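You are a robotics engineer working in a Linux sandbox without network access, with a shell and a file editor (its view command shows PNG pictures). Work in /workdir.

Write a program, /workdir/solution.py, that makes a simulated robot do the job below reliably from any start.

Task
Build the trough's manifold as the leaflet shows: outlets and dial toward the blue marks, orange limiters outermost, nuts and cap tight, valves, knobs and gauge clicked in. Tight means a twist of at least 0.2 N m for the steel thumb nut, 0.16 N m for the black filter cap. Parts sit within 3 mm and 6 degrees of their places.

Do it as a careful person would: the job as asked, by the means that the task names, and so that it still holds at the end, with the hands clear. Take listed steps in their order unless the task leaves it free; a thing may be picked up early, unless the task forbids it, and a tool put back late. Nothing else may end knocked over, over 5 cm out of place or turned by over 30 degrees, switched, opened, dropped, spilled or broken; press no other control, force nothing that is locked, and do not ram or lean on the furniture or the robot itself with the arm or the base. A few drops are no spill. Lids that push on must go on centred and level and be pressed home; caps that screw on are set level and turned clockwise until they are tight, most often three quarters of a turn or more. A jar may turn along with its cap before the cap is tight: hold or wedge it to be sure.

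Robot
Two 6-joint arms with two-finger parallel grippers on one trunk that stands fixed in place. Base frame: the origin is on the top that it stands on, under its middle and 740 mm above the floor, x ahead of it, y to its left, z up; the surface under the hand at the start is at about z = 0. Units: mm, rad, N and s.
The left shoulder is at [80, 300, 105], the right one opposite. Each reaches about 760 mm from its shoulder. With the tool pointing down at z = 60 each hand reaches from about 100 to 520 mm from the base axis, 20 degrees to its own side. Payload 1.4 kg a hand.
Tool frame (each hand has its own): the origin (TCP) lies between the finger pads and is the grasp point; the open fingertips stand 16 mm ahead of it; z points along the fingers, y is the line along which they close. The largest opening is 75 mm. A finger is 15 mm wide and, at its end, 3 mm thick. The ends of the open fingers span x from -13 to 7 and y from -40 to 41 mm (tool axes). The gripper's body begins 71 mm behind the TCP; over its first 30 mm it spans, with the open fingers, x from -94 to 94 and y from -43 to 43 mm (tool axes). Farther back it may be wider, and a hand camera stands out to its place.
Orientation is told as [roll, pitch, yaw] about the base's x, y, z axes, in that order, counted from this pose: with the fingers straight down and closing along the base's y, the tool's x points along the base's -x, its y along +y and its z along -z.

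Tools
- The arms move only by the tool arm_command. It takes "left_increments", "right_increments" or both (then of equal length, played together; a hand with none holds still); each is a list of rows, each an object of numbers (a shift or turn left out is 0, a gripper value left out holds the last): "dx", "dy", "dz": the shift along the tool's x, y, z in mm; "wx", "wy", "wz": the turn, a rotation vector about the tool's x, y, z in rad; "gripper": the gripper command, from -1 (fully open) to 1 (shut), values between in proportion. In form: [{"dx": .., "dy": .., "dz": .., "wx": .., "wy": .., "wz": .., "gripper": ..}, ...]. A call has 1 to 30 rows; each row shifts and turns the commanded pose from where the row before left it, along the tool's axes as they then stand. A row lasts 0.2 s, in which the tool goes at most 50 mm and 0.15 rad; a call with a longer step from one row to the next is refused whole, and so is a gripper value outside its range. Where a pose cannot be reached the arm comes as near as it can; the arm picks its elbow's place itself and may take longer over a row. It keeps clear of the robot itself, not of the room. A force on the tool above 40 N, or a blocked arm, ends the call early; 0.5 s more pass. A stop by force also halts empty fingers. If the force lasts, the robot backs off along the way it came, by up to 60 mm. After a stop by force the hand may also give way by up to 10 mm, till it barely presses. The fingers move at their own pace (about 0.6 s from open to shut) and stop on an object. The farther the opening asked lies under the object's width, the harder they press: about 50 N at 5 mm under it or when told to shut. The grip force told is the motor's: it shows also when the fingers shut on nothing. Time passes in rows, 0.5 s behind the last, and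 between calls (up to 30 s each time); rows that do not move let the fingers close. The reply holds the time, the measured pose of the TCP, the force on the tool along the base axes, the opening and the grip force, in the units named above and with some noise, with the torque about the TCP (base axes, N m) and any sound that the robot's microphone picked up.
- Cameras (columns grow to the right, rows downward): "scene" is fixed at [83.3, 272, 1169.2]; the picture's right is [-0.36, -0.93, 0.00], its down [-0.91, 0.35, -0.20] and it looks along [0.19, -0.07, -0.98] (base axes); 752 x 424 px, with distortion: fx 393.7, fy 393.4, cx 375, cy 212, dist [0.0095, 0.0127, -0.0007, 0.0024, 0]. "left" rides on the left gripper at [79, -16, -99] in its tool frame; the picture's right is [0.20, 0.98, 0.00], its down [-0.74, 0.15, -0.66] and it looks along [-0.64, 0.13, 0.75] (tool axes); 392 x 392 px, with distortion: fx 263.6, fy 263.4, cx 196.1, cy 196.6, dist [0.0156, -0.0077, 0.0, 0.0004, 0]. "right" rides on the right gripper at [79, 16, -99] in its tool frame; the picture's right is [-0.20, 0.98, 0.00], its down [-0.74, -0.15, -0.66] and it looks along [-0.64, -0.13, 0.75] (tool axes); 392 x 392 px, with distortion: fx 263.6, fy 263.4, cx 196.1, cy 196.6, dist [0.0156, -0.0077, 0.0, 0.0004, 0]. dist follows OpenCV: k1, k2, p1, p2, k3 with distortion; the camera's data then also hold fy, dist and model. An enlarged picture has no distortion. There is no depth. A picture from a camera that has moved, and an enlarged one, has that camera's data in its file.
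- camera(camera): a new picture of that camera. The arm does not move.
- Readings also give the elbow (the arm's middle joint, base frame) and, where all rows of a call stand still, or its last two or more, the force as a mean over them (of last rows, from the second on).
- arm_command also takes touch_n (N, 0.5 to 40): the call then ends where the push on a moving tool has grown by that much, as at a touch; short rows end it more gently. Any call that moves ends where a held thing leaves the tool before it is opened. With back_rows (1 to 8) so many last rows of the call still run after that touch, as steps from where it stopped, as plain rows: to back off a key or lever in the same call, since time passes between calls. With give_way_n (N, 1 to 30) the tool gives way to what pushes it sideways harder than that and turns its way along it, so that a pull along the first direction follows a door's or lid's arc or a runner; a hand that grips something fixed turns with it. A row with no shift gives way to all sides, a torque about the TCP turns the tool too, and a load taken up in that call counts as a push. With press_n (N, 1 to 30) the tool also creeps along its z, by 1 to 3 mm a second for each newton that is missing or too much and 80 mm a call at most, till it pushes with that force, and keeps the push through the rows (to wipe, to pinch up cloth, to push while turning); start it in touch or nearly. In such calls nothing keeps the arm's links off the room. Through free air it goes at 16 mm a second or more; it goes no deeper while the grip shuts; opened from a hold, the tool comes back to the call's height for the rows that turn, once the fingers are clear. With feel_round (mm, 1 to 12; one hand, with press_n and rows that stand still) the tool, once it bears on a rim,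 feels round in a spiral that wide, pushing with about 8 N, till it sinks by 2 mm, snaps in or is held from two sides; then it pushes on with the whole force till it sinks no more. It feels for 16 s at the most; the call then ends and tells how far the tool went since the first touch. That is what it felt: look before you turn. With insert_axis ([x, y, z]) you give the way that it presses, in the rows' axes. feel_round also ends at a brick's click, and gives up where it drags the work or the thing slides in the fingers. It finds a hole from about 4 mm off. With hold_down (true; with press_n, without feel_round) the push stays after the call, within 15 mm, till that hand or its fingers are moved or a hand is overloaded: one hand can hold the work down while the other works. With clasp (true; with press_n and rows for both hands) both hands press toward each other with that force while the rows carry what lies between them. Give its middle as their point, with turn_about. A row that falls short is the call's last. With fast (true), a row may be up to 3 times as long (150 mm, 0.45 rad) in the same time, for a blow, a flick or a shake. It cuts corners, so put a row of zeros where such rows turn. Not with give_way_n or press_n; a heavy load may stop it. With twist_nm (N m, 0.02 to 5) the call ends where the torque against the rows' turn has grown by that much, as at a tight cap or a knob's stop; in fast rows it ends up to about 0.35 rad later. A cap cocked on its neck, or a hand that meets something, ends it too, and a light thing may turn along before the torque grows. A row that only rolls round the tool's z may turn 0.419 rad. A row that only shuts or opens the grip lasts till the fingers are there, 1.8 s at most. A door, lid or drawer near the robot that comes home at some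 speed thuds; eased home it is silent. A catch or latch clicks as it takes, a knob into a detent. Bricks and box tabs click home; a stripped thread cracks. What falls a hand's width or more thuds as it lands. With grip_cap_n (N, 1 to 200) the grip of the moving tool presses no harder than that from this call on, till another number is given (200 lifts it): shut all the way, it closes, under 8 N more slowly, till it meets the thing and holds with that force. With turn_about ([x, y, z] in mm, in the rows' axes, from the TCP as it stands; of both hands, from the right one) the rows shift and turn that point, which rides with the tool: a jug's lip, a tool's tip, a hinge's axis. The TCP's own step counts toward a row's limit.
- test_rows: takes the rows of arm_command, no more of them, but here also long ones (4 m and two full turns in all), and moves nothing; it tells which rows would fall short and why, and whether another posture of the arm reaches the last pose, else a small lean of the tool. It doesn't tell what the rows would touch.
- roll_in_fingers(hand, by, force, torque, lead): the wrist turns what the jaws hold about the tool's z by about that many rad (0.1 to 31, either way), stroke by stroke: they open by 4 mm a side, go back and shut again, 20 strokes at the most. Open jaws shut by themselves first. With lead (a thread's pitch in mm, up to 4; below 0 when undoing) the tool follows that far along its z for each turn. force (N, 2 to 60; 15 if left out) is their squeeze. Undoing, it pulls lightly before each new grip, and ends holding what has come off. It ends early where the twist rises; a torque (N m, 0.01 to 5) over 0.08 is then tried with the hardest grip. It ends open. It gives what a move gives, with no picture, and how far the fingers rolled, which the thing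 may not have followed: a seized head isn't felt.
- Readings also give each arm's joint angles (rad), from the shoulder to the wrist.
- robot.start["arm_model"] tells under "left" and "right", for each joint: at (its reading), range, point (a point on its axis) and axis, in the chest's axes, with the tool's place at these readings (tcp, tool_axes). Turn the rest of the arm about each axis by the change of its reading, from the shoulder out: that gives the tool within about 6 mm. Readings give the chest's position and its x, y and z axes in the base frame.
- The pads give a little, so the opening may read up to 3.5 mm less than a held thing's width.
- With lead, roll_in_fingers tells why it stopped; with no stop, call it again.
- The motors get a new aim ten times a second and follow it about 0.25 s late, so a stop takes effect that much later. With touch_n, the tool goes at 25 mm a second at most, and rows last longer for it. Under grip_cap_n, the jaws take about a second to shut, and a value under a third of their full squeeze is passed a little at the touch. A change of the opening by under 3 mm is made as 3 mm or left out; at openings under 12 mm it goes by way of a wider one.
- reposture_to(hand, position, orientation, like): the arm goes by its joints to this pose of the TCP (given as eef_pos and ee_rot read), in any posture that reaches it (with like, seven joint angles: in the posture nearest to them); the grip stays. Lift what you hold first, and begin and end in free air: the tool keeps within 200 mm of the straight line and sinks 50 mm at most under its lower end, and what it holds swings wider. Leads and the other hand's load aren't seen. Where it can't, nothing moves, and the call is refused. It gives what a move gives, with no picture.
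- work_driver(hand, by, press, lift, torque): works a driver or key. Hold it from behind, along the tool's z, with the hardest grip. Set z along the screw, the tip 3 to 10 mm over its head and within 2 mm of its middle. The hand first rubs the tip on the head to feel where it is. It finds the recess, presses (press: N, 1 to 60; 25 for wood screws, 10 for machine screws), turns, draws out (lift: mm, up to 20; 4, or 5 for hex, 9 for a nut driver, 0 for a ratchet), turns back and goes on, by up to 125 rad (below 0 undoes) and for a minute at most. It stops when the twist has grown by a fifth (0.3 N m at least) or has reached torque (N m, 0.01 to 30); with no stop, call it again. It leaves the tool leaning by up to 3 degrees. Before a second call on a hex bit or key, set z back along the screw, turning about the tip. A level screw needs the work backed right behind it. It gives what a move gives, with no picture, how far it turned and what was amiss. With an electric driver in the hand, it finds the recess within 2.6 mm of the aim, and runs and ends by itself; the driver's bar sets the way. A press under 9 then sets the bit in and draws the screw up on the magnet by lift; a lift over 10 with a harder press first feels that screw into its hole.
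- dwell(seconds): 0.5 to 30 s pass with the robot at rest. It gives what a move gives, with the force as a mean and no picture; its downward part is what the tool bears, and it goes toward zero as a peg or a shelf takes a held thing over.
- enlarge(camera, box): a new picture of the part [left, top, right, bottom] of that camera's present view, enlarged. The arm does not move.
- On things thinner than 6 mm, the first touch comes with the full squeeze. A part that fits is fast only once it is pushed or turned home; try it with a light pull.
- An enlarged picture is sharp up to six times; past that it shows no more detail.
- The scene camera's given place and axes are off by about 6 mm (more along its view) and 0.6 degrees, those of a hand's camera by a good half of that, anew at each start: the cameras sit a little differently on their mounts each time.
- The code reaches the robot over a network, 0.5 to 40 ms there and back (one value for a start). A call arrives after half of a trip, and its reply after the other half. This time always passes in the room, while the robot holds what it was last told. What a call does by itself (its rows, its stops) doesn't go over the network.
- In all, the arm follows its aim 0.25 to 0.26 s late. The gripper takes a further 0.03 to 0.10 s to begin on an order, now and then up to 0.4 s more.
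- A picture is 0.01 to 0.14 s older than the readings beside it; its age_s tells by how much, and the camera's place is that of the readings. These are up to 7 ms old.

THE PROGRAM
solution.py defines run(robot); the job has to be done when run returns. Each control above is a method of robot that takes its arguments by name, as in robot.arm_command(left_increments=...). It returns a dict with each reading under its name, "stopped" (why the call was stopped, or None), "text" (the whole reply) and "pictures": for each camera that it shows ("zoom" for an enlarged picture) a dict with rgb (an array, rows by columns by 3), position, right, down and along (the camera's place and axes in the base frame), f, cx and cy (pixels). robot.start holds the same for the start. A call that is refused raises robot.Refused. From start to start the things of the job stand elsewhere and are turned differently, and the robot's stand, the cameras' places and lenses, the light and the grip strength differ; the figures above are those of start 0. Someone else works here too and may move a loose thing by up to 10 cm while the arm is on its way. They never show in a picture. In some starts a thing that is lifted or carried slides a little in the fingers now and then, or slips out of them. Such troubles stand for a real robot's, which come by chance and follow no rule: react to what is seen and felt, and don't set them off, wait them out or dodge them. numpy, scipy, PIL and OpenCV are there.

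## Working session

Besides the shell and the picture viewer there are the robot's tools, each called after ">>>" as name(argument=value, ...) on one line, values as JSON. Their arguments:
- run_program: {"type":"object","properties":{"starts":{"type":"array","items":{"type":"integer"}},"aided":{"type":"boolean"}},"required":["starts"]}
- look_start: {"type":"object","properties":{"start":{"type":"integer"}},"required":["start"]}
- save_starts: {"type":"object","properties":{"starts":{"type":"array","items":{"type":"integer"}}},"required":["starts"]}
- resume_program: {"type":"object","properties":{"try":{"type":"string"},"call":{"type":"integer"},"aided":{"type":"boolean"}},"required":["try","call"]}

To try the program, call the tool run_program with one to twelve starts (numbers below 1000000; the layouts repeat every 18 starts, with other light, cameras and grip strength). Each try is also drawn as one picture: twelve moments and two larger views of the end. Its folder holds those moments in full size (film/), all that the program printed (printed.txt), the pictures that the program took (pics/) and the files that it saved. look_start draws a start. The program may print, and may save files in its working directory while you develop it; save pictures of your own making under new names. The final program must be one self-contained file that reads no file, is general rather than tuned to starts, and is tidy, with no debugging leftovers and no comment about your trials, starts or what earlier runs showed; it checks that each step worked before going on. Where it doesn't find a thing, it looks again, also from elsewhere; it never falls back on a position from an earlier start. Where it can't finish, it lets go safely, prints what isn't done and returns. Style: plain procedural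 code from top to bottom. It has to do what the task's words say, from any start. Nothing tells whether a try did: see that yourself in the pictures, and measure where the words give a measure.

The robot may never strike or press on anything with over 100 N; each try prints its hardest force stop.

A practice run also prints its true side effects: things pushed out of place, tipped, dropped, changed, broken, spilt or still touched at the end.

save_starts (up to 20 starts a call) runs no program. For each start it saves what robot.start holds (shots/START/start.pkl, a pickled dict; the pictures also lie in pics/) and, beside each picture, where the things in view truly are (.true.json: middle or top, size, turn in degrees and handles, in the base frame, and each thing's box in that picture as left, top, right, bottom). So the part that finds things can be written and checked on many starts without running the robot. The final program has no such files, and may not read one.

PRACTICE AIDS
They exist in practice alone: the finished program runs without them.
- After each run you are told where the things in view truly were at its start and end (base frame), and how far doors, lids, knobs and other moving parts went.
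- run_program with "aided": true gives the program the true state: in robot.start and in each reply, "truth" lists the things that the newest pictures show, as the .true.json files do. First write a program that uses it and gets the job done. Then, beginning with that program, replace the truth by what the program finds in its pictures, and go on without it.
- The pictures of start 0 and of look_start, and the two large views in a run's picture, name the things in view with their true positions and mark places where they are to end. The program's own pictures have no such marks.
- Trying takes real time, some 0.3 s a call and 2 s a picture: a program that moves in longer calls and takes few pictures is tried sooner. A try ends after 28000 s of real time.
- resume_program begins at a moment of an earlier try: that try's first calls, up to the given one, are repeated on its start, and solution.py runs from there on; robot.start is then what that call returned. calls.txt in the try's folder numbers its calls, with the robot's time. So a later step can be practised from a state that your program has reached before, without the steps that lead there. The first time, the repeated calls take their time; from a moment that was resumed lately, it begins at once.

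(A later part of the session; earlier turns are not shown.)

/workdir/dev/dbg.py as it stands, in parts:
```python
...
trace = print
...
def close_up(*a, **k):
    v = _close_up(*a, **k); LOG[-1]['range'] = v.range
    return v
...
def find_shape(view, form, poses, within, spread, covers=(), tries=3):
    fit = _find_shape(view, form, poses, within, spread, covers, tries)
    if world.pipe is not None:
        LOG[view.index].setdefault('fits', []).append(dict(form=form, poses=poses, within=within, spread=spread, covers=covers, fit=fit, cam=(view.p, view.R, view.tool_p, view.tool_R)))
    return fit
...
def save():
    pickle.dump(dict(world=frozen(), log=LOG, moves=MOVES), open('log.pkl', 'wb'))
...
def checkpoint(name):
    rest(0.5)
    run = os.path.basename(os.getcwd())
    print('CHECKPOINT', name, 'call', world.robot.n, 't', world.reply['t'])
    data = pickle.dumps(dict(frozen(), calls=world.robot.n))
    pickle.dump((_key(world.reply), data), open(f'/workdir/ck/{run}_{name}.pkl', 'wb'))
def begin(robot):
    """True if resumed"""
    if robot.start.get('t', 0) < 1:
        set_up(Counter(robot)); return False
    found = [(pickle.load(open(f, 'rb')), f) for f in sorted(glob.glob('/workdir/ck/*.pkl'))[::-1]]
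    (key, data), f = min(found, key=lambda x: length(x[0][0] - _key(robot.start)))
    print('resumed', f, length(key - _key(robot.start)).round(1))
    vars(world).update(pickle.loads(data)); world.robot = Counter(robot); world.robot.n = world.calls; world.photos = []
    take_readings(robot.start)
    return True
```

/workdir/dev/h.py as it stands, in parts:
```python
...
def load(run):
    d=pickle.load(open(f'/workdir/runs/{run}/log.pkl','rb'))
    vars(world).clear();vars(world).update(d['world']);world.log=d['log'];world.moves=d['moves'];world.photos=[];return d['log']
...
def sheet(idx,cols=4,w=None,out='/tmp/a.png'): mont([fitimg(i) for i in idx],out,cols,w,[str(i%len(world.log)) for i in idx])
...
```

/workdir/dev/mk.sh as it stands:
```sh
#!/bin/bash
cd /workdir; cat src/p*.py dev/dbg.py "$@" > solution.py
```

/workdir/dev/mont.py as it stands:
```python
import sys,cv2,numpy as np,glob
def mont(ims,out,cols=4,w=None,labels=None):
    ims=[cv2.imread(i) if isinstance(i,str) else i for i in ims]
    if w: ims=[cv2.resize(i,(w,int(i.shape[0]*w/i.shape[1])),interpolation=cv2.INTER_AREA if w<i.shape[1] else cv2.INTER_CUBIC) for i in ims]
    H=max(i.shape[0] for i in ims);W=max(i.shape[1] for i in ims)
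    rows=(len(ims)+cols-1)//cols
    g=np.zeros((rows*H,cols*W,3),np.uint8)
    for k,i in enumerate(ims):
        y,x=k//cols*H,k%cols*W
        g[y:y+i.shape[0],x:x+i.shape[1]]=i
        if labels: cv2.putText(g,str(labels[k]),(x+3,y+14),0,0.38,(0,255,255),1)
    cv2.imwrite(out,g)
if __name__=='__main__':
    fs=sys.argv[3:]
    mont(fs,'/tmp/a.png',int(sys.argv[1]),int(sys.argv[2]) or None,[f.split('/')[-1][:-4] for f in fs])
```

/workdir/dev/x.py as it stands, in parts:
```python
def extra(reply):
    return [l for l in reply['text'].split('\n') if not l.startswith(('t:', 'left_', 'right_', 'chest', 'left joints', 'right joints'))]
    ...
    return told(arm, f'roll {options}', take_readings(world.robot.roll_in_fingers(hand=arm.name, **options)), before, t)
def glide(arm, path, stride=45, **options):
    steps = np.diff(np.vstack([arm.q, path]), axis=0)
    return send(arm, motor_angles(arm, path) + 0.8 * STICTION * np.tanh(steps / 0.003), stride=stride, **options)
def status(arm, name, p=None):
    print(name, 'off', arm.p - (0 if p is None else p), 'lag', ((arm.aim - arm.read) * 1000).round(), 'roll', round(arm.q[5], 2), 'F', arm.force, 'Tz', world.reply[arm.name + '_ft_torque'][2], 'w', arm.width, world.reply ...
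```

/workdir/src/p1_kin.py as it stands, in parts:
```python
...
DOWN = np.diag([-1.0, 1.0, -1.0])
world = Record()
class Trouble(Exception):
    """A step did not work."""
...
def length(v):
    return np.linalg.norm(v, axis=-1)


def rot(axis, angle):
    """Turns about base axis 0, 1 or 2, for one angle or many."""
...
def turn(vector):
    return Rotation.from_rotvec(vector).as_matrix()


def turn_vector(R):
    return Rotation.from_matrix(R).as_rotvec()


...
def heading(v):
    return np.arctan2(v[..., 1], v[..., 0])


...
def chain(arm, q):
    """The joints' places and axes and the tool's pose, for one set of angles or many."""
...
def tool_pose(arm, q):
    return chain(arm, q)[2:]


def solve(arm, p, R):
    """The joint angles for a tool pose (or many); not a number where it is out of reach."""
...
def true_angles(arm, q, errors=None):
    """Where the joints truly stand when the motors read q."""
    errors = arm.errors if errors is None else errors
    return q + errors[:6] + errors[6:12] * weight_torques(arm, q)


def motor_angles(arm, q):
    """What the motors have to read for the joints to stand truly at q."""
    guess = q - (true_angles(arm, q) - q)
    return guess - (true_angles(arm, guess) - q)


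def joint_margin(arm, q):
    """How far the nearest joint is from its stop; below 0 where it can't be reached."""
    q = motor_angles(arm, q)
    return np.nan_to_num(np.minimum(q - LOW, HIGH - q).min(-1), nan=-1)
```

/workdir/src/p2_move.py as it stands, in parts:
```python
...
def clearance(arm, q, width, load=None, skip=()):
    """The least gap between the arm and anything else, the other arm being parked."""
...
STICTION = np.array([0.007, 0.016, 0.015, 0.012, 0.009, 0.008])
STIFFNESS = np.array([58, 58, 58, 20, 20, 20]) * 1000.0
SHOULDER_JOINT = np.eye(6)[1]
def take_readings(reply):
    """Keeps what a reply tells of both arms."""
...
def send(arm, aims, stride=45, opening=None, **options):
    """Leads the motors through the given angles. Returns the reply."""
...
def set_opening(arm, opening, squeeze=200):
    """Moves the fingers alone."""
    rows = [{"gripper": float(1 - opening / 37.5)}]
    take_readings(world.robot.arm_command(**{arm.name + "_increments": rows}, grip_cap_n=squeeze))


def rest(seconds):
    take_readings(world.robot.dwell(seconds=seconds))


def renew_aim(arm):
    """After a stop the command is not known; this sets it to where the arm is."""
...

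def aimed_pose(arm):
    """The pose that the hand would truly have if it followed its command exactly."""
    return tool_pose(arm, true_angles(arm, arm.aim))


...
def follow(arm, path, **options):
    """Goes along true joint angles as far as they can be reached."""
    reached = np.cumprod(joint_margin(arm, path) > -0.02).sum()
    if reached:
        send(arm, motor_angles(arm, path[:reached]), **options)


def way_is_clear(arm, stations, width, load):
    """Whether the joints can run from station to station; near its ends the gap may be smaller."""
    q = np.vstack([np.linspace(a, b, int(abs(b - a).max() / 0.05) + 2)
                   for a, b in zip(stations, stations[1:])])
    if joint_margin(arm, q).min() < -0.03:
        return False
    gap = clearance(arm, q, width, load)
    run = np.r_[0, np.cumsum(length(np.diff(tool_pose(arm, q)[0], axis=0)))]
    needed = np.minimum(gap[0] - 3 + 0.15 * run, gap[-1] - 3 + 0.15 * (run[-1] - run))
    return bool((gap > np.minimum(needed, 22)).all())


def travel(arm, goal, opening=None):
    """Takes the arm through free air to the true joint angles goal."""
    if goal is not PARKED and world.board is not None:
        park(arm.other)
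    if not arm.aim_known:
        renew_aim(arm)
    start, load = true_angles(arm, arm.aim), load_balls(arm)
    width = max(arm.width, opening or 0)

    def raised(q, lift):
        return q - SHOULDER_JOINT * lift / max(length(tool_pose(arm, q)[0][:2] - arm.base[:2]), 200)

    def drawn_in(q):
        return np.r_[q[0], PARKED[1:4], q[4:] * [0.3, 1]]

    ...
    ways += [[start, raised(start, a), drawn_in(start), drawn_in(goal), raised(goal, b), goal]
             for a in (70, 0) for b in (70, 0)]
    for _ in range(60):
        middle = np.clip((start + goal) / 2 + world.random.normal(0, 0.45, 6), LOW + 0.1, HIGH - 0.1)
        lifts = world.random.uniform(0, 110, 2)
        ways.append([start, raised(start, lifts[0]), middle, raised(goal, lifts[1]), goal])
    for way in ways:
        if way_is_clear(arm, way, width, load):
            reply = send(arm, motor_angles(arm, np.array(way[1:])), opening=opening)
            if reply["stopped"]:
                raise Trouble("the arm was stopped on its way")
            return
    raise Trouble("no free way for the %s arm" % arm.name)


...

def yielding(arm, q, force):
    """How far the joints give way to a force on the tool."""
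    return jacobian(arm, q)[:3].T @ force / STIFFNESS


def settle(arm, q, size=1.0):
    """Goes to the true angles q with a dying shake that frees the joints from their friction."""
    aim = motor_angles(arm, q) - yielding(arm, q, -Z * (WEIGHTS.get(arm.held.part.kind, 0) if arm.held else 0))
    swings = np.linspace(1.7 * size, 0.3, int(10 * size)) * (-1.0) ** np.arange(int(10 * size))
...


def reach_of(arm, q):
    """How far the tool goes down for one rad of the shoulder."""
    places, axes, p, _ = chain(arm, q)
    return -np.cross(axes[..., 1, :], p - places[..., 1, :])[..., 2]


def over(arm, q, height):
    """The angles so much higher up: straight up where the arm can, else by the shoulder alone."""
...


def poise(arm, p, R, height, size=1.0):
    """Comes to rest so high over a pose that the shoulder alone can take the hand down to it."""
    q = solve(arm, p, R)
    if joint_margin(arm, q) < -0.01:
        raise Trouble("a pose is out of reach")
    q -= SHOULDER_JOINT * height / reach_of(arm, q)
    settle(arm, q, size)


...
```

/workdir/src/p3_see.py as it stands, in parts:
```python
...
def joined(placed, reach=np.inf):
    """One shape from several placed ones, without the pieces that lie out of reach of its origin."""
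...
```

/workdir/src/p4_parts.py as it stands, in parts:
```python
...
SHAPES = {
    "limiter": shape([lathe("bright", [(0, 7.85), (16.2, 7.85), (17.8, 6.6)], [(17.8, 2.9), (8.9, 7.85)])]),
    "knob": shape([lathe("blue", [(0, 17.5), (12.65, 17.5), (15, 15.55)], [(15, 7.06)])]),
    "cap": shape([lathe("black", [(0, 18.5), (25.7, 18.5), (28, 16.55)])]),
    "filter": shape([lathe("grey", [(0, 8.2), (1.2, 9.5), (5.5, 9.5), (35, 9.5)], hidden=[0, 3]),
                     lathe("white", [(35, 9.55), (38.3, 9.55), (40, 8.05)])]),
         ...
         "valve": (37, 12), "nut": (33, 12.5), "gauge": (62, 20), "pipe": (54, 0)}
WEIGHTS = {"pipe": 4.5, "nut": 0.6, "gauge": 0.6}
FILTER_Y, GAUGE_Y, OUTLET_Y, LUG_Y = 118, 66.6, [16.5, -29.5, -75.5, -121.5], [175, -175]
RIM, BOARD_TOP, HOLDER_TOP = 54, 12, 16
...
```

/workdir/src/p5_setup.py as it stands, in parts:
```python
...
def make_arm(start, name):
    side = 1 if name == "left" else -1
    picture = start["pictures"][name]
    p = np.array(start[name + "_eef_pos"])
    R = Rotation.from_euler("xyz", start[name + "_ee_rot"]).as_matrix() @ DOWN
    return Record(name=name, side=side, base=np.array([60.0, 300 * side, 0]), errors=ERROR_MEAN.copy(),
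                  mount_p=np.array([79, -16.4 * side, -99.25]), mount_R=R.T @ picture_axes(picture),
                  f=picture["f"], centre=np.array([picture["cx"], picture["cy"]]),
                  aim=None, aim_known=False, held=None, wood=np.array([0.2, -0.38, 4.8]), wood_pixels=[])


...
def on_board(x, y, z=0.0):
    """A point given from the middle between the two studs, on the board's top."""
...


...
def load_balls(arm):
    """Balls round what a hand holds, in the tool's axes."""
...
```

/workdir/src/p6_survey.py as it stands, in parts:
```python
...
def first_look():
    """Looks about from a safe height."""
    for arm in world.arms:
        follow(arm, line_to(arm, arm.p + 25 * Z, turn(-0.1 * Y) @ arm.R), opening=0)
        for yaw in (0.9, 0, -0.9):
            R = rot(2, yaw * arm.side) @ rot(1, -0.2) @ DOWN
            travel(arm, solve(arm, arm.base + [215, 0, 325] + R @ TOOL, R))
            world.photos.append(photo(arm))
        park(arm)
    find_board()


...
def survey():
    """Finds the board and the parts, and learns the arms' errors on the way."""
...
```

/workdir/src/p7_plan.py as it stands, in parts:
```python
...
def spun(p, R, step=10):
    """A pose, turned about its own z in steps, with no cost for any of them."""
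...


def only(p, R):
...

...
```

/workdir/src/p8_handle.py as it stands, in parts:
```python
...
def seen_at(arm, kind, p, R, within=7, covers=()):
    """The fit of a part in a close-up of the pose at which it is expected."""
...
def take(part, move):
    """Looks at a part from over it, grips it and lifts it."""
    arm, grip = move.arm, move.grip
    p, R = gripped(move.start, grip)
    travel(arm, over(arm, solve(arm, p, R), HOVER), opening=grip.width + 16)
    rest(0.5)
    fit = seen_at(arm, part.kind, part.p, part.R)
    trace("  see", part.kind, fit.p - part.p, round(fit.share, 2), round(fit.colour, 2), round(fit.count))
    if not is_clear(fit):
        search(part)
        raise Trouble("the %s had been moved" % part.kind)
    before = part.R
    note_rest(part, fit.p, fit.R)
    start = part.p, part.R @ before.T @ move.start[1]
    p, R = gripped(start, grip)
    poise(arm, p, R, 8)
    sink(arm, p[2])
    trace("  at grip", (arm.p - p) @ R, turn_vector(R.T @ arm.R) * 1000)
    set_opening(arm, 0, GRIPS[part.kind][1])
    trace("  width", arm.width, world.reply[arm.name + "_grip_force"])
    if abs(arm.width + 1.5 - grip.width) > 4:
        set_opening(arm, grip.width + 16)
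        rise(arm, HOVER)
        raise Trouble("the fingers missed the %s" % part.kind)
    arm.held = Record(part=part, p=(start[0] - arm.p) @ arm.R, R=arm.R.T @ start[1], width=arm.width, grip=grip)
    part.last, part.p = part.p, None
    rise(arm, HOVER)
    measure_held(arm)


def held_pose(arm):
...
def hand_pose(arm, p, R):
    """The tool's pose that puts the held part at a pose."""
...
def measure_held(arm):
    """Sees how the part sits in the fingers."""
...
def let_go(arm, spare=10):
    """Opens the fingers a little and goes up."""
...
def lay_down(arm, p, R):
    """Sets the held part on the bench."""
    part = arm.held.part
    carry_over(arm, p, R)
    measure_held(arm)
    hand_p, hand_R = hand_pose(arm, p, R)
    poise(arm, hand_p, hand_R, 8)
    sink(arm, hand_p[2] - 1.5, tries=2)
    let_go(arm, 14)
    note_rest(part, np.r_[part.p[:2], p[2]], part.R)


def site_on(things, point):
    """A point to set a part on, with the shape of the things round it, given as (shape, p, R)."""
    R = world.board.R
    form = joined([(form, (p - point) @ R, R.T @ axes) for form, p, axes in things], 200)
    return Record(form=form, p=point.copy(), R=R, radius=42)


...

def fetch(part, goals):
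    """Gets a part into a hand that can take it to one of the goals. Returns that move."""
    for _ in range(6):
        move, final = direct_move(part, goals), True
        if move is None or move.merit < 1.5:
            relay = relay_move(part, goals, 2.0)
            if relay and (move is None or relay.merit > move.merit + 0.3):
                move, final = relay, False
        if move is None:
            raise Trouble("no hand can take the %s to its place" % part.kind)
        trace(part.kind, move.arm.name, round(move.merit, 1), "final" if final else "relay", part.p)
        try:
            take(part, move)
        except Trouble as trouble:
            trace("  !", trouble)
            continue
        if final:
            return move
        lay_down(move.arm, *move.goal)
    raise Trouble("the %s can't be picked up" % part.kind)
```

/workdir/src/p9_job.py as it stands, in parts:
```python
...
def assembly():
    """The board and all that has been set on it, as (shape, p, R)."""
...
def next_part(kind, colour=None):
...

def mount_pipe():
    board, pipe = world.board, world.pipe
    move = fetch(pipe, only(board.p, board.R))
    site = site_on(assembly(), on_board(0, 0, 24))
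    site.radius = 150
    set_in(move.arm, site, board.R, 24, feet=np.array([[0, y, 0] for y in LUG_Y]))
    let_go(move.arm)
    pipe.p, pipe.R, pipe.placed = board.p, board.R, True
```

```bash
cd /workdir && cat > /tmp/a.py <<'E'
exec(open('/workdir/dev/h.py').read())
load('019_start0');arm=world.arms[0]
for m in world.moves[-4:]:
    p,R=tool_pose(arm,true_angles(arm,m['reads'][0]))
    print([(p+R@[x,y,16]).round(1) for x in (7,-8) for y in (39,-39)])
L=load('018_start0')
for i,e in enumerate(L):
    for f in e.get('fits',[]): print(i,len(f['form'].pieces),f['fit'].p,round(f['fit'].share,2), np.sqrt(np.diag(np.linalg.inv(f['fit'].certainty+1e-6*np.eye(6))))*[1,1,1,1000,1000,1000])
sheet([0,2,3,4,5,7],3,392)
E
OMP_NUM_THREADS=1 python /tmp/a.py
```

```text
[array([373.2, 453.9,  28.6]), array([299.1, 429.6,  29.8]), array([377.9, 439.6,  28.4]), array([303.7, 415.4,  29.7])]
[array([376. , 435.2,  10.5]), array([299.8, 451.4,  13. ]), array([372.9, 420.5,  10.5]), array([296.6, 436.7,  13. ])]
[array([376.1, 435.4,  10.6]), array([299.8, 451.5,  13.1]), array([373. , 420.8,  10.6]), array([296.7, 436.8,  13.1])]
[array([376.3, 436.3,  10.2]), array([300. , 451.8,  14.3]), array([373.4, 421.6,  10.3]), array([297. , 437. ,  14.4])]
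0 1 [322.94 581.57   6.12] 0.74 [     0.07      0.21      0.15 177888.7  960310.95 214715.76]
1 1 [-20.93   0.92  28.16] 0.74 [     0.17      0.39      0.21 708233.92  13389.73 705483.29]
2 1 [-20.82   0.92  28.25] 0.72 [     0.17      0.4       0.2  706195.23  17822.21 707825.47]
3 7 [333.97 434.95  33.23] 0.85 [ 0.14  0.28  0.46 11.05  5.81  2.35]
5 1 [-21.6    2.98  24.43] 0.69 [     0.13      0.22      0.17 782259.22  85543.41 616490.63]
7 1 [333.22 436.22  22.07] 0.77 [     0.27      0.22      0.24   3519.16   2230.82 999991.32]
```

View /tmp/a.png

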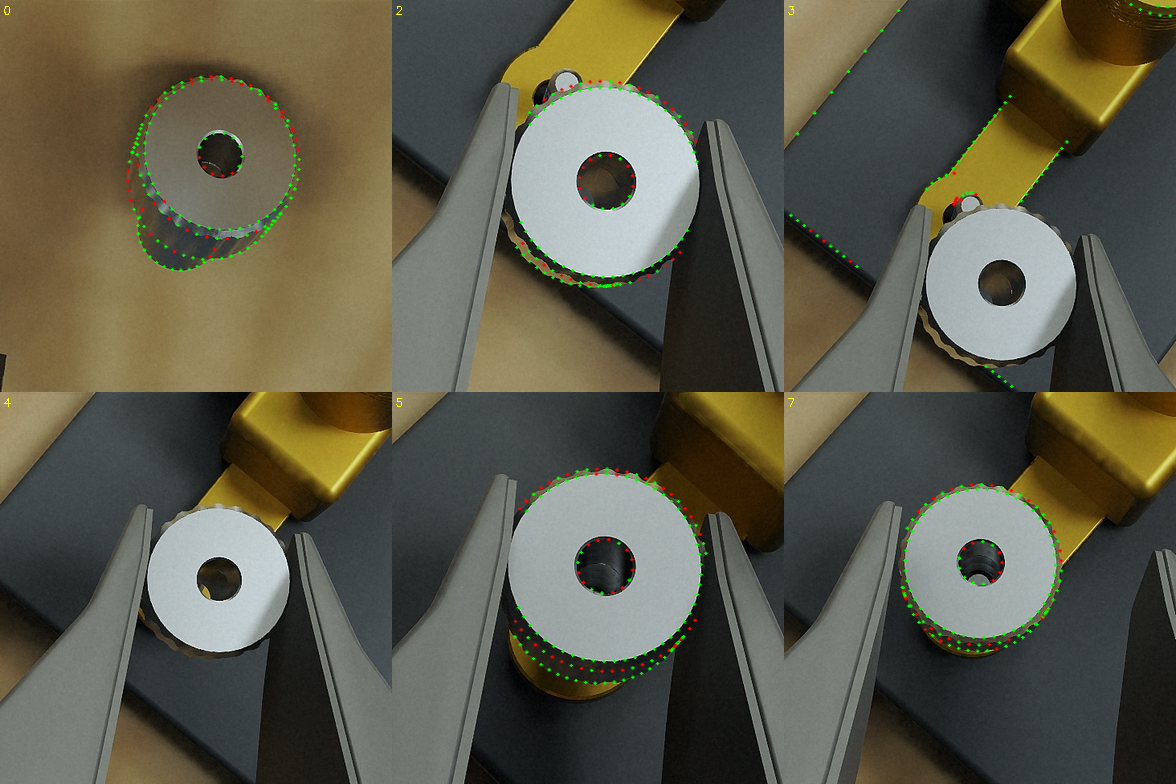

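```bash
cd /workdir && cat > dev/e5.py <<'E'
def run(robot):
    if not begin(robot): survey(); checkpoint('survey')
    try:
        nut = [p for p in world.parts if p.kind == 'nut' and p.placed][0]
        arm = world.arms[0]
        p = np.array([333.8, 435.8, 16 + 22 + 16])
        R0 = rot(2, 0.4) @ DOWN
        def path(a, b, p):
            n = int(abs(b - a) / 0.125) + 1
            return solve(arm, p, R0 @ rot(2, np.linspace(a, b, n + 1)[1:]))
        def tr():
            return [t for t in robot.camera(camera='left').get('truth', []) if 'nut' in t['name'] and abs(t['centre'][1] - 435) < 9]
        print(tr())
        for k, force in enumerate([200] * 3):
            set_opening(arm, 0, force)
            print('grip', world.reply['left_grip_force'], arm.width)
            for a in np.arange(-1.8, 1.7, 0.4):
                glide(arm, path(a, a + 0.4, p - Z)); print('  ', round((arm.aim - arm.read)[5] * 1000), world.reply['left_ft_torque'][2], arm.width, *extra(world.reply), [t['yaw'] for t in tr()], end=';')
            set_opening(arm, 36)
            glide(arm, path(1.8, -1.8, p))
            print(tr())
    finally:
        save()
E
dev/mk.sh dev/x.py dev/e5.py
```

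```text
(no output)
```

>>> resume_program(try="021_start0", call=375, aided=true)

```text
start 0: the program ran to its end; ended at 520 s after 67 calls; force stops 0; side effects: none; picture: runs/022_start0/film.png
truly, at the start (base frame, mm): brass manifold pipe middle [487.0, 276.0, 27.0], turned -89.0 degrees; mesh filter middle [218.0, 644.0, 20.0], turned 132.0 degrees; orange flow limiter middle [511.0, 34.0, 9.0], turned 4.0 degrees; green flow limiter middle [199.0, 125.0, 9.0], turned 92.0 degrees; green flow limiter middle [152.0, -199.0, 9.0], turned -82.0 degrees; orange flow limiter middle [233.0, -52.0, 9.0], turned 38.0 degrees; steel thumb nut middle [320.0, 562.0, 11.0], turned 80.0 degrees; steel thumb nut middle [222.0, 587.0, 11.0], turned 164.0 degrees; black filter cap middle [311.0, 714.0, 14.0], turned 152.0 degrees; white valve head middle [409.0, 210.0, 12.0], turned -177.0 degrees; blue valve knob middle [250.0, -158.0, 8.0], turned -70.0 degrees; white valve head middle [162.0, -280.0, 12.0], turned -141.0 degrees; blue valve knob middle [596.0, -27.0, 8.0], turned -4.0 degrees; white valve head middle [211.0, 183.0, 12.0], turned -10.0 degrees; blue valve knob middle [563.0, -135.0, 8.0], turned -134.0 degrees; white valve head middle [285.0, -9.0, 12.0], turned 51.0 degrees
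truly, at the end (base frame, mm): brass manifold pipe middle [333.0, 260.0, 39.0], turned -90.0 degrees; mesh filter middle [218.0, 644.0, 20.0], turned 132.0 degrees; orange flow limiter middle [511.0, 34.0, 9.0], turned 4.0 degrees; green flow limiter middle [199.0, 125.0, 9.0], turned 92.0 degrees; green flow limiter middle [152.0, -199.0, 9.0], turned -82.0 degrees; orange flow limiter middle [233.0, -52.0, 9.0], turned 38.0 degrees; steel thumb nut middle [333.0, 435.0, 33.0], turned 79.0 degrees; steel thumb nut middle [222.0, 587.0, 11.0], turned 164.0 degrees; black filter cap middle [311.0, 714.0, 14.0], turned 152.0 degrees; white valve head middle [409.0, 210.0, 12.0], turned -177.0 degrees; blue valve knob middle [250.0, -158.0, 8.0], turned -70.0 degrees; white valve head middle [162.0, -280.0, 12.0], turned -141.0 degrees; blue valve knob middle [596.0, -27.0, 8.0], turned -4.0 degrees; white valve head middle [211.0, 183.0, 12.0], turned -10.0 degrees; blue valve knob middle [563.0, -135.0, 8.0], turned -134.0 degrees; white valve head middle [285.0, -9.0, 12.0], turned 51.0 degrees
resumed /workdir/ck/021_start0_nut10.pkl 0.3
[{'name': 'steel thumb nut', 'centre': [333.0, 435.0, 34.0], 'size': [25.0, 25.0, 33.0], 'yaw': -121.0, 'tilt': 0, 'foot_top_z': [17.0, 50.0]}]
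grip 50.3 23.8
   14 0.09 23.4 [-144.0];   19 0.09 23.4 [-167.0];   20 0.09 23.4 [170.0];   16 0.06 23.4 [146.0];   19 0.08 23.4 [123.0];   37 0.32 23.4 [102.0];   55 0.41 23.8 [88.0];   65 0.51 23.4 [86.0];   40 0.14 23.4 [85.0];[{'name': 'steel thumb nut', 'centre': [333.0, 435.0, 33.0], 'size': [25.0, 25.0, 33.0], 'yaw': 85.0, 'tilt': 0, 'foot_top_z': [17.0, 50.0]}]
grip 49.6 23.4
   37 0.24 23.4 [85.0];   53 0.33 23.8 [84.0];   66 0.62 23.4 [83.0];   47 0.36 23.0 [83.0];   28 0.18 23.4 [83.0];   50 0.39 23.8 [83.0];   70 0.56 23.8 [82.0];   48 0.42 23.4 [82.0];   34 0.22 23.8 [82.0];[{'name': 'steel thumb nut', 'centre': [333.0, 435.0, 33.0], 'size': [25.0, 25.0, 33.0], 'yaw': 82.0, 'tilt': 0, 'foot_top_z': [17.0, 50.0]}]
grip 49.8 23.4
   42 0.27 23.8 [81.0];   60 0.43 23.8 [81.0];   65 0.51 23.4 [81.0];   37 0.26 23.4 [81.0];   43 0.21 23.8 [80.0];   49 0.45 23.8 [80.0];   70 0.51 23.4 [80.0];   37 0.29 23.0 [79.0];   37 0.24 23.8 [79.0];[{'name': 'steel thumb nut', 'centre': [333.0, 435.0, 33.0], 'size': [25.0, 25.0, 33.0], 'yaw': 79.0, 'tilt': 0, 'foot_top_z': [17.0, 50.0]}]
```

```bash
cd /workdir && python - <<'E'
def sub(f,a,b,n=1):
    s=open(f).read(); assert s.count(a)>=1,(f,a); open(f,'w').write(s.replace(a,b) if n==0 else s.replace(a,b,n))
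s=open('src/p2_move.py').read()
i=s.index('def aimed_pose(arm):')
s=s[:i]+'''def aim_for(arm, q, push=0.0):
    """The command that holds the joints truly at q, bearing the load and pushing down with a force."""
    places, axes, p, _ = chain(arm, q)
    push = push - (WEIGHTS[arm.held.part.kind] if arm.held else 0)
    return motor_angles(arm, q) + (np.cross(p[..., None, :] - places, -push * Z) * axes).sum(-1) / STIFFNESS


def line_to(arm, p, R=None, step=12):
    """True joint angles along the straight way from the tool's pose to another."""
    vector = np.zeros(3) if R is None else turn_vector(arm.R.T @ R)
    share = np.linspace(0, 1, int(max(length(p - arm.p) / step, length(vector) / 0.13)) + 2)[1:, None]
    return solve(arm, arm.p + share * (p - arm.p), arm.R @ turn(share * vector))


def glide(arm, path, push=0.0, **options):
    """Goes along true joint angles as far as they can be reached, making up for the joints' friction."""
    if not arm.aim_known:
        renew_aim(arm)
    path = path[:np.cumprod(joint_margin(arm, path) > -0.02).sum()]
    if len(path):
        steps = np.diff(np.vstack([arm.q, path]), axis=0)
        send(arm, aim_for(arm, path, push) + 0.8 * STICTION * np.tanh(steps / 0.003), **options)


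'''+s[s.index('def way_is_clear'):s.index('def yielding')]+'''def settle(arm, q):
    """Goes to the true angles q with a dying shake that frees the joints from their friction."""
    aim = aim_for(arm, q)
    swings = np.linspace(1.7, 0.3, 10) * (-1.0) ** np.arange(10)
    send(arm, [aim], stride=14)
    send(arm, [aim + s * STICTION * [1, 1, -1, 1, 1, 1] for s in swings] + [aim])
    trace("  lag", arm.held and arm.held.part.kind, ((arm.aim - arm.read) * 1000).round(), ((aim - motor_angles(arm, q)) * 1000).round()) if arm.held else 0


'''+s[s.index('def reach_of'):s.index('def poise')]+'''def poise(arm, p, R, height):
    """Comes to rest so high over a pose that the shoulder alone can take the hand down to it."""
    q = solve(arm, p, R)
    if joint_margin(arm, q) < -0.01:
        raise Trouble("a pose is out of reach")
    settle(arm, q - SHOULDER_JOINT * height / reach_of(arm, q))


def sink(arm, height, tries=3):
    """Lowers the tool to a height by the shoulder alone. Returns how far above it the tool ends."""
    for attempt in range(tries):
        left = arm.p[2] - height
        if left > 0.7:
            aim = arm.aim + SHOULDER_JOINT * left / reach_of(arm, arm.q)
            aim[1] += 0 if attempt else aim_for(arm, arm.q)[1] - arm.aim[1] + 0.8 * STICTION[1]
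            send(arm, [aim], stride=5)
    return arm.p[2] - height


def rise(arm, height):
    way = over(arm, arm.q, height) - arm.q
    glide(arm, arm.q + way * [[0.1], [0.4], [1]], stride=20)


def push_down(arm, q, force):
    """Presses down, or pulls up, with a force on what the hand touches at the true angles q."""
    aim = aim_for(arm, q, force)
    send(arm, [aim + 0.8 * STICTION * np.tanh((aim - aim_for(arm, q)) / STICTION)], stride=10)
'''
s=s.replace('np.array([58, 58, 58, 20, 20, 20])','np.array([80, 80, 80, 10, 10, 10])')
s=s.replace('reply = send(arm, motor_angles(arm, np.array(way[1:])), opening=opening)','reply = send(arm, aim_for(arm, np.array(way[1:])), opening=opening)')
s=s.replace('start, load = true_angles(arm, arm.aim), load_balls(arm)','start, load = arm.q, load_balls(arm)')
open('src/p2_move.py','w').write(s)
sub('src/p4_parts.py','WEIGHTS = {"pipe": 4.5, "nut": 0.6, "gauge": 0.6}','WEIGHTS = {"limiter": 0, "knob": 0.1, "cap": 0.1, "filter": 0.1, "valve": 0.2, "nut": 0.6, "gauge": 0.6, "pipe": 6}')
sub('src/p6_survey.py','follow(arm, line_to','glide(arm, line_to')

s=open('src/p8_handle.py').read()
s=s[:s.index('def site_on')]+'''def site_on(things, point, radius=50, feet=((0, 0, 0),)):
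    """A point to set a part on, with the shape of the things round it, given as (shape, p, R).

    feet are the points of the part that have to find their way in.
    """
    R = world.board.R
    form = joined([(form, (p - point) @ R, R.T @ axes) for form, p, axes in things], 200)
    return Record(form=form, p=point, R=R, radius=radius, feet=np.array(feet, float), expected=point, doubt=4)


def measure_site(arm, site):
    """Corrects a site's pose by a close-up, so that it agrees with where this hand is taken to be."""
    view = close_up(arm, site.p, site.radius)
    covers = [] if arm.held is None else [(SHAPES[arm.held.part.kind], *held_pose(arm))]
    spread = [site.doubt, site.doubt, min(site.doubt, 2), 0.005, 0.005, 0.007]
    fit = find_shape(view, site.form, [(site.expected, world.board.R)], 2 * site.doubt, spread, covers)
    trace("  site", fit.p - site.p, turn_vector(fit.R @ site.R.T) * 1000, round(fit.share, 2), round(fit.count))
    if fit.share < 0.45 or fit.count < 30:
        return False
    site.p, site.R = fit.p, fit.R
    if site.doubt > 1:
        site.expected, site.doubt = fit.p, 1
    return True


def miss_below(arm, site):
    """By how much the held part's feet would miss the site's, were the shoulder to lower it."""
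    p, R = tool_pose(arm, arm.q - SHOULDER_JOINT * depths_in(arm, site).mean() / reach_of(arm, arm.q))
    return (p + (arm.held.p + site.feet @ arm.held.R.T) @ R.T - site.p - site.feet @ site.R.T)[:, :2]


def depths_in(arm, site):
    """How far each foot of the held part has gone below a site."""
    p, R = held_pose(arm)
    return (site.p - p + site.feet @ (site.R - R).T)[:, 2]


def line_up(arm, site, R, offset):
    """Brings the held part to rest just over a site, or beside it by an offset; R is its turn there."""
    bias = np.r_[offset, 0.0]
    for attempt in range(4):
        poise(arm, *hand_pose(arm, site.p + bias, site.R @ world.board.R.T @ R), 7)
        if attempt == 0:
            measure_site(arm, site)
        miss = miss_below(arm, site) - offset
        trace("  miss", miss.ravel(), -depths_in(arm, site))
        if length(miss).max() < 0.7 + 0.25 * attempt:
            return
        bias[:2] -= (0.3 if attempt == 0 else 0.6) * miss.mean(0)


def rock(arm):
    """Turns the held pipe to and fro about the upright, so that a lug that bears on its stud slips over it."""
    turns = rot(2, 0.09 * np.sin(np.arange(1, 25) * np.pi / 6) * np.linspace(0.6, 1, 24))
    glide(arm, solve(arm, arm.p, turns @ arm.R), push=WEIGHTS["pipe"])


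def set_in(arm, site, R, depth):
    """Lowers the held part by about depth into a site, and tries anew where it stays on the rim."""
    p, hand_R = hand_pose(arm, site.p, R)
    backs = [solve(arm, p - back * hand_R[:, 2] + lift * Z, hand_R) for back, lift in ((45, 0), (30, 10), (0, 25))]
    backs = [q for q in backs if joint_margin(arm, q) > 0.01 and clearance(arm, q, arm.width, load_balls(arm)) > 2]
    travel(arm, backs[0] if backs else over(arm, solve(arm, p, hand_R), 25))
    entry = min(depth, 5)
    for offset in np.array([[0, 0], [0, 0], [2, 0], [-2, 0], [0, 2], [0, -2]]):
        measure_held(arm)
        measure_site(arm, site)
        line_up(arm, site, R, offset)
        sink(arm, arm.p[2] + depths_in(arm, site).mean() - entry, tries=2)
        trace("  entry", depths_in(arm, site))
        if len(site.feet) > 1 and depths_in(arm, site).min() < entry - 2:
            rock(arm)
            trace("  rocked", depths_in(arm, site))
        if depths_in(arm, site).min() > entry - 2:
            if depth > entry + 1:
                glide(arm, line_to(arm, arm.p + (depths_in(arm, site).mean() - depth) * Z, step=4), stride=5)
            trace("  depth", depths_in(arm, site))
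            return
        rise(arm, 16)
    raise Trouble("the %s does not go in" % arm.held.part.kind)


'''+s[s.index('def fetch'):]
open('src/p8_handle.py','w').write(s)

s=open('src/p9_job.py').read()
s=s[:s.index('def mount_pipe')]+'''def mount_pipe():
    board, pipe = world.board, world.pipe
    move = fetch(pipe, only(board.p, board.R))
    set_in(move.arm, site_on(assembly(), on_board(0, 0, 24), 150, [(0, y, 0) for y in LUG_Y]), board.R, 24)
    let_go(move.arm)
    pipe.p, pipe.R, pipe.placed = board.p, board.R, True


def bring(part, y, rim, depth):
    """Fetches a part and lowers it by depth past a rim. Returns the arm that still holds it, and the site."""
    move = fetch(part, spun(on_board(0, y, rim - depth), world.board.R))
    site = site_on(assembly(), on_board(0, y, rim))
    set_in(move.arm, site, move.goal[1], depth)
    return move.arm, site
'''
open('src/p9_job.py','w').write(s)
s=open('dev/x.py').read()
s=s[:s.index('def glide')]+s[s.index('def status'):]
open('dev/x.py','w').write(s)
E
cat > dev/e5.py <<'E'
def after(arm, part, site, z):
    let_go(arm); part.placed = True
    part.p, part.R = np.r_[site.p[:2], site.p[2] - z], np.eye(3)
    rest(0.5)
    fit = seen_at(arm, part.kind, part.p, part.R, 8, assembly()[1:2])
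    print('AFTER', part.kind, fit.p - site.p, fit.R[:, 2], round(fit.share, 2), round(fit.colour, 2), round(fit.count))
def run(robot):
    if not begin(robot): survey(); checkpoint('survey')
    try:
        arm = world.arms[0]
        rise(arm, 40)
        part = next_part('filter'); arm, site = bring(part, FILTER_Y, 53, 18); after(arm, part, site, 27)
        checkpoint('filter')
        part = next_part('limiter', 'orange'); arm, site = bring(part, OUTLET_Y[0], RIM, 6); after(arm, part, site, 28)
        part = next_part('limiter', 'green'); arm, site = bring(part, OUTLET_Y[1], RIM, 6); after(arm, part, site, 28)
        checkpoint('lim2')
        part = next_part('cap'); arm, site = bring(part, FILTER_Y, 53, 6)
        checkpoint('capon')
        q = arm.q.copy()
        for f in (3, 6):
            push_down(arm, q, f); print(f, depths_in(arm, site), arm.force)
    finally:
        save()
E
dev/mk.sh dev/x.py dev/e5.py
```

```text
(no output)
```

>>> resume_program(try="021_start0", call=375)

```text
start 0: the program ran to its end; ended at 595 s after 111 calls; force stops 0; side effects: mf dome is still touched; picture: runs/023_start0/film.png
truly, at the start (base frame, mm): brass manifold pipe middle [487.0, 276.0, 27.0], turned -89.0 degrees; mesh filter middle [218.0, 644.0, 20.0], turned 132.0 degrees; orange flow limiter middle [511.0, 34.0, 9.0], turned 4.0 degrees; green flow limiter middle [199.0, 125.0, 9.0], turned 92.0 degrees; green flow limiter middle [152.0, -199.0, 9.0], turned -82.0 degrees; orange flow limiter middle [233.0, -52.0, 9.0], turned 38.0 degrees; steel thumb nut middle [320.0, 562.0, 11.0], turned 80.0 degrees; steel thumb nut middle [222.0, 587.0, 11.0], turned 164.0 degrees; black filter cap middle [311.0, 714.0,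 14.0], turned 152.0 degrees; white valve head middle [409.0, 210.0, 12.0], turned -177.0 degrees; blue valve knob middle [250.0, -158.0, 8.0], turned -70.0 degrees; white valve head middle [162.0, -280.0, 12.0], turned -141.0 degrees; blue valve knob middle [596.0, -27.0, 8.0], turned -4.0 degrees; white valve head middle [211.0, 183.0, 12.0], turned -10.0 degrees; blue valve knob middle [563.0, -135.0, 8.0], turned -134.0 degrees; white valve head middle [285.0, -9.0, 12.0], turned 51.0 degrees
truly, at the end (base frame, mm): brass manifold pipe middle [334.0, 260.0, 39.0], turned -90.0 degrees; orange flow limiter middle [511.0, 34.0, 9.0], turned 4.0 degrees; green flow limiter middle [335.0, 230.0, 47.0], turned 93.0 degrees; green flow limiter middle [152.0, -199.0, 9.0], turned -82.0 degrees; orange flow limiter middle [335.0, 276.0, 47.0], turned 31.0 degrees; steel thumb nut middle [333.0, 435.0, 34.0], turned -121.0 degrees; steel thumb nut middle [222.0, 587.0, 11.0], turned 164.0 degrees; black filter cap middle [335.0, 378.0, 75.0], turned -158.0 degrees; white valve head middle [409.0, 210.0, 12.0], turned -177.0 degrees; blue valve knob middle [250.0, -158.0, 8.0], turned -70.0 degrees; white valve head middle [162.0, -280.0, 12.0], turned -141.0 degrees; blue valve knob middle [596.0, -27.0, 8.0], turned -4.0 degrees; white valve head middle [211.0, 183.0, 12.0], turned -10.0 degrees; blue valve knob middle [563.0, -135.0, 8.0], turned -134.0 degrees; white valve head middle [285.0, -9.0, 12.0], turned 51.0 degrees; blue valve knob middle [339.0, -164.0, 8.0], turned 13.0 degrees
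3  0.7] 0.64 112
  miss [-0.1 -0.8] [11.6]
  lag filter [ 3. -1. 12. -4. -1.  7.] [ 0. -0. -0.  0. -0. -0.]
  miss [ 2.3 -0.6] [9.5]
  lag filter [ 3. -2. 10. -4. -1.  6.] [ 0. -0. -0.  0. -0. -0.]
  miss [ 0.4 -0.4] [8.9]
  entry [7.]
  depth [15.2]
AFTER filter [ -1.9   0.7 -26.8] [-0. -0.  1.] 0.76 0.77 89
CHECKPOINT filter call 405 t 495.2
limiter left 3.0 final [226.8 -56.9   0. ]
  see limiter [-0.   2.1 -0.3] 0.95 0.76 148
  at grip [-3.9  0.5  2.7] [-10.3  -4.2  -3.8]
  width 14.4 24.5
  held [-2.5  1.6 -0.6] [-28.8 -17.7  -0.3] 0.92 122 14.4
  held [ 0. -0. -0.] [1.1 0.3 0. ] 0.91 124 14.4
  site [ 0.1  0.6 -1.2] [-1.  15.7  7.4] 0.91 239
  lag limiter [ 2. -3. 10. -3.  4.  4.] [0. 0. 0. 0. 0. 0.]
  site [ 0.5 -0.8  0.3] [-2.6 -3.1 -4.6] 0.85 189
  miss [1.5 0.7] [8.1]
  lag limiter [ 2.  0.  8. -1.  3.  7.] [0. 0. 0. 0. 0. 0.]
  miss [ 1.5 -0.6] [8.8]
  lag limiter [ 0. -3. 14. -5.  0.  3.] [0. 0. 0. 0. 0. 0.]
  miss [ 1.1 -0.2] [9.2]
  entry [4.1]
  depth [4.1]
AFTER limiter [ -1.4   1.1 -27.9] [ 0. -0.  1.] 0.54 0.37 76
limiter left 3.0 final [194.4 123.3   0. ]
  see limiter [ 1.7 -1.1  1.1] 0.93 0.92 146
  at grip [-2.4  1.5  0.8] [-7.4 -0.2 -3.9]
  width 14.4 24.8
  held [-2.   3.   0.2] [-25.8   3.8  -0.1] 0.88 104 14.4
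  held [-0.1  0.   0.1] [ 0.7  0.6 -0. ] 0.9 108 14.4
  site [-0.3  0.3 -0.7] [-0.1 17.9  9.6] 0.85 272
  lag limiter [-0. -7. 16. -7.  2.  2.] [0. 0. 0. 0. 0. 0.]
  site [ 1.  -0.7  0.1] [ 0.4 -5.2 -0.4] 0.79 225
  miss [1.5 0.5] [8.8]
  lag limiter [-0. -6. 12. -7.  3.  5.] [0. 0. 0. 0. 0. 0.]
  miss [ 1.1 -0. ] [8.4]
  lag limiter [ 1. -3.  9. -1.  0.  1.] [0. 0. 0. 0. 0. 0.]
  miss [ 0.7 -0.8] [8.]
  entry [4.9]
  depth [4.9]
AFTER limiter [ -1.6   0.3 -28.1] [ 0. -0.  1.] 0.52 0.36 74
CHECKPOINT lim2 call 460 t 561.9
cap left 2.8 final [316.3 715.8   0. ]
  see cap [-4.1  0.5 -1.6] 0.9 0.85 149
  at grip [-2.3  1.3  0.1] [ 5.3 -6.2  1.6]
  width 35.6 50.2
  held [0.7 1.9 0.1] [ 1.2  9.2 -0. ] 0.92 135 35.6
  held [ 0. -0. -0.] [-0.   0.1  0. ] 0.91 133 35.6
  site [-0.8  0.8 -1.7] [-5.7  6.8  1.7] 0.67 148
  lag cap [ 1. -3. 12. -7. -2.  2.] [ 0. -0. -0.  0. -0. -0.]
  site [ 2.   0.7 -1.1] [ 2.5  8.3 -1.4] 0.74 89
  miss [-0.6 -1.1] [10.1]
  lag cap [ 3. -1.  7.  2.  2.  4.] [ 0. -0. -0.  0. -0.  0.]
  miss [2.7 0.1] [8.3]
  lag cap [ 4.  0.  9. -3. -0.  6.] [ 0. -0. -0.  0. -0.  0.]
  miss [ 0.4 -0.7] [9.2]
  entry [3.3]
  depth [3.3]
CHECKPOINT capon call 484 t 593.5
3 [3.1] [-3.7 -1.4  0.8]
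6 [3.7] [-0.4 -0.4  6.5]
```

```bash
cd /workdir && cat > /tmp/a.py <<'E'
exec(open('/workdir/dev/h.py').read())
L=load('023_start0')
print(len(L))
sheet([3,5,9,11,17,19,21,22],4,320)
E
OMP_NUM_THREADS=1 python /tmp/a.py
```

```text
23
```

View /tmp/a.png

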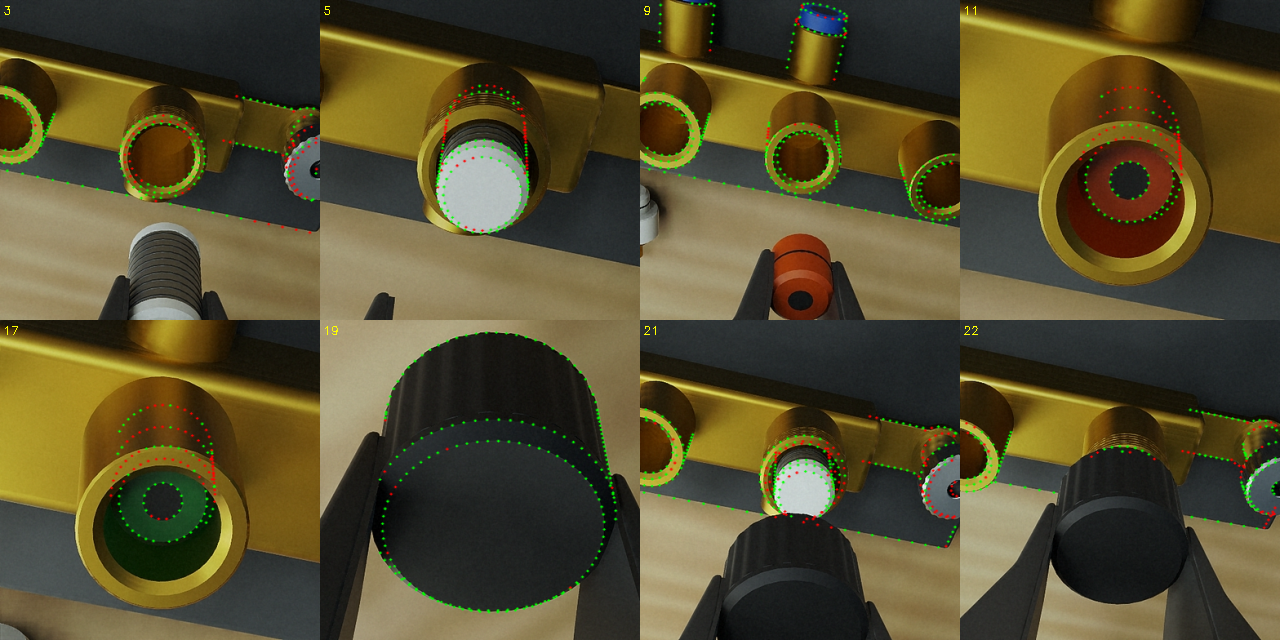

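```bash
cd /workdir && python - <<'E'
def sub(f,a,b,n=1):
    s=open(f).read(); assert s.count(a)>=1,(f,a); open(f,'w').write(s.replace(a,b) if n==0 else s.replace(a,b,n))
s=open('src/p2_move.py').read()
s=s[:s.index('def settle')]+'''def settle(arm, q):
    """Goes to the true angles q with a dying shake that frees the joints from their friction."""
    aim = aim_for(arm, q) + arm.droop
    swings = np.linspace(1.7, 0.3, 10) * (-1.0) ** np.arange(10)
    send(arm, [aim], stride=14)
    send(arm, [aim + s * STICTION * [1, 1, -1, 1, 1, 1] for s in swings] + [aim])
    arm.droop = np.clip(arm.droop + 0.6 * (q - arm.q), -1.5 * STICTION, 1.5 * STICTION)
    trace("  settled", arm.p - tool_pose(arm, q)[0], (arm.droop * 1000).round())


'''+s[s.index('def reach_of'):s.index('def poise')]+'''def poise(arm, p, R, height, within):
    """Comes to rest so high over a pose that the shoulder alone can take the hand down to it."""
    q = solve(arm, p, R)
    if joint_margin(arm, q) < -0.01:
        raise Trouble("a pose is out of reach")
    for attempt in range(4):
        lowered = tool_pose(arm, arm.q + SHOULDER_JOINT * (arm.p[2] - p[2]) / reach_of(arm, q))
        miss = length((lowered[0] - p)[:2]) + 100 * length(turn_vector(lowered[1] @ R.T)[2])
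        if miss < within * (1 + attempt / 4) and abs(arm.p[2] - p[2] - height) < 4:
            return
        settle(arm, q - SHOULDER_JOINT * height / reach_of(arm, q))


'''+s[s.index('def sink'):]
open('src/p2_move.py','w').write(s)
sub('src/p5_setup.py','aim=None, aim_known=False, held=None,','aim=None, aim_known=False, droop=np.zeros(6), held=None,\n                 ')
sub('src/p8_handle.py','poise(arm, p, R, 8)','poise(arm, p, R, 8, 2)')
sub('src/p8_handle.py','poise(arm, hand_p, hand_R, 8)','poise(arm, hand_p, hand_R, 8, 5)')
s=open('src/p8_handle.py').read()
s=s[:s.index('def miss_below')]+s[s.index('def depths_in'):s.index('def line_up')]+s[s.index('def rock'):]
s=s.replace('''        measure_site(arm, site)
        line_up(arm, site, R, offset)
''','''        for within in (4, 1):
            measure_site(arm, site)
            poise(arm, *hand_pose(arm, site.p + offset, site.R @ world.board.R.T @ R), 7, within)
''').replace("np.array([[0, 0], [0, 0], [2, 0], [-2, 0], [0, 2], [0, -2]])","(0, 0, 2 * X, -2 * X, 2 * Y, -2 * Y)")
open('src/p8_handle.py','w').write(s)
sub('dev/dbg.py',"    take_readings(robot.start)\n","    for a in world.arms: vars(a).setdefault('droop', np.zeros(6))\n    take_readings(robot.start)\n")
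E
cat > dev/e5.py <<'E'
def run(robot):
    if not begin(robot): survey(); checkpoint('survey')
    try:
        arm = world.arms[0]
        p, R0 = arm.p.copy(), arm.R.copy()
        centre = held_pose(arm)[0]
        R0 = rot(2, heading(R0[:, 1]) - np.pi / 2) @ DOWN
        p[:2] = centre[:2]
        roll0 = arm.q[5]
        print(roll0)
        def path(a, b, p):
            n = int(abs(b - a) / 0.125) + 1
            return solve(arm, p, R0 @ rot(2, np.linspace(a, b, n + 1)[1:] - roll0))
        def tr():
            return [(t['yaw'], t['centre'][2]) for t in robot.camera(camera='left').get('truth', []) if 'cap' in t['name']]
        print(tr())
        set_opening(arm, 50); arm.held = None
        glide(arm, path(roll0, -1.8, p))
        print(tr())
        for k, force in enumerate([20, 20, 20, 20, 20, 200, 200]):
            set_opening(arm, 0, force)
            print('grip', world.reply['left_grip_force'], arm.width, arm.p - p)
            for a in np.arange(-1.8, 1.7, 0.6):
                glide(arm, path(a, a + 0.6, p - Z), push=2); print('  ', round((arm.aim - arm.read)[5] * 1000), world.reply['left_ft_torque'][2], *extra(world.reply), *tr(), end=';')
            set_opening(arm, 50)
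            p[2] = arm.p[2]
            glide(arm, path(1.8, -1.8, p))
            print(tr())
    finally:
        save()
E
dev/mk.sh dev/x.py dev/e5.py
```

```text
(no output)
```

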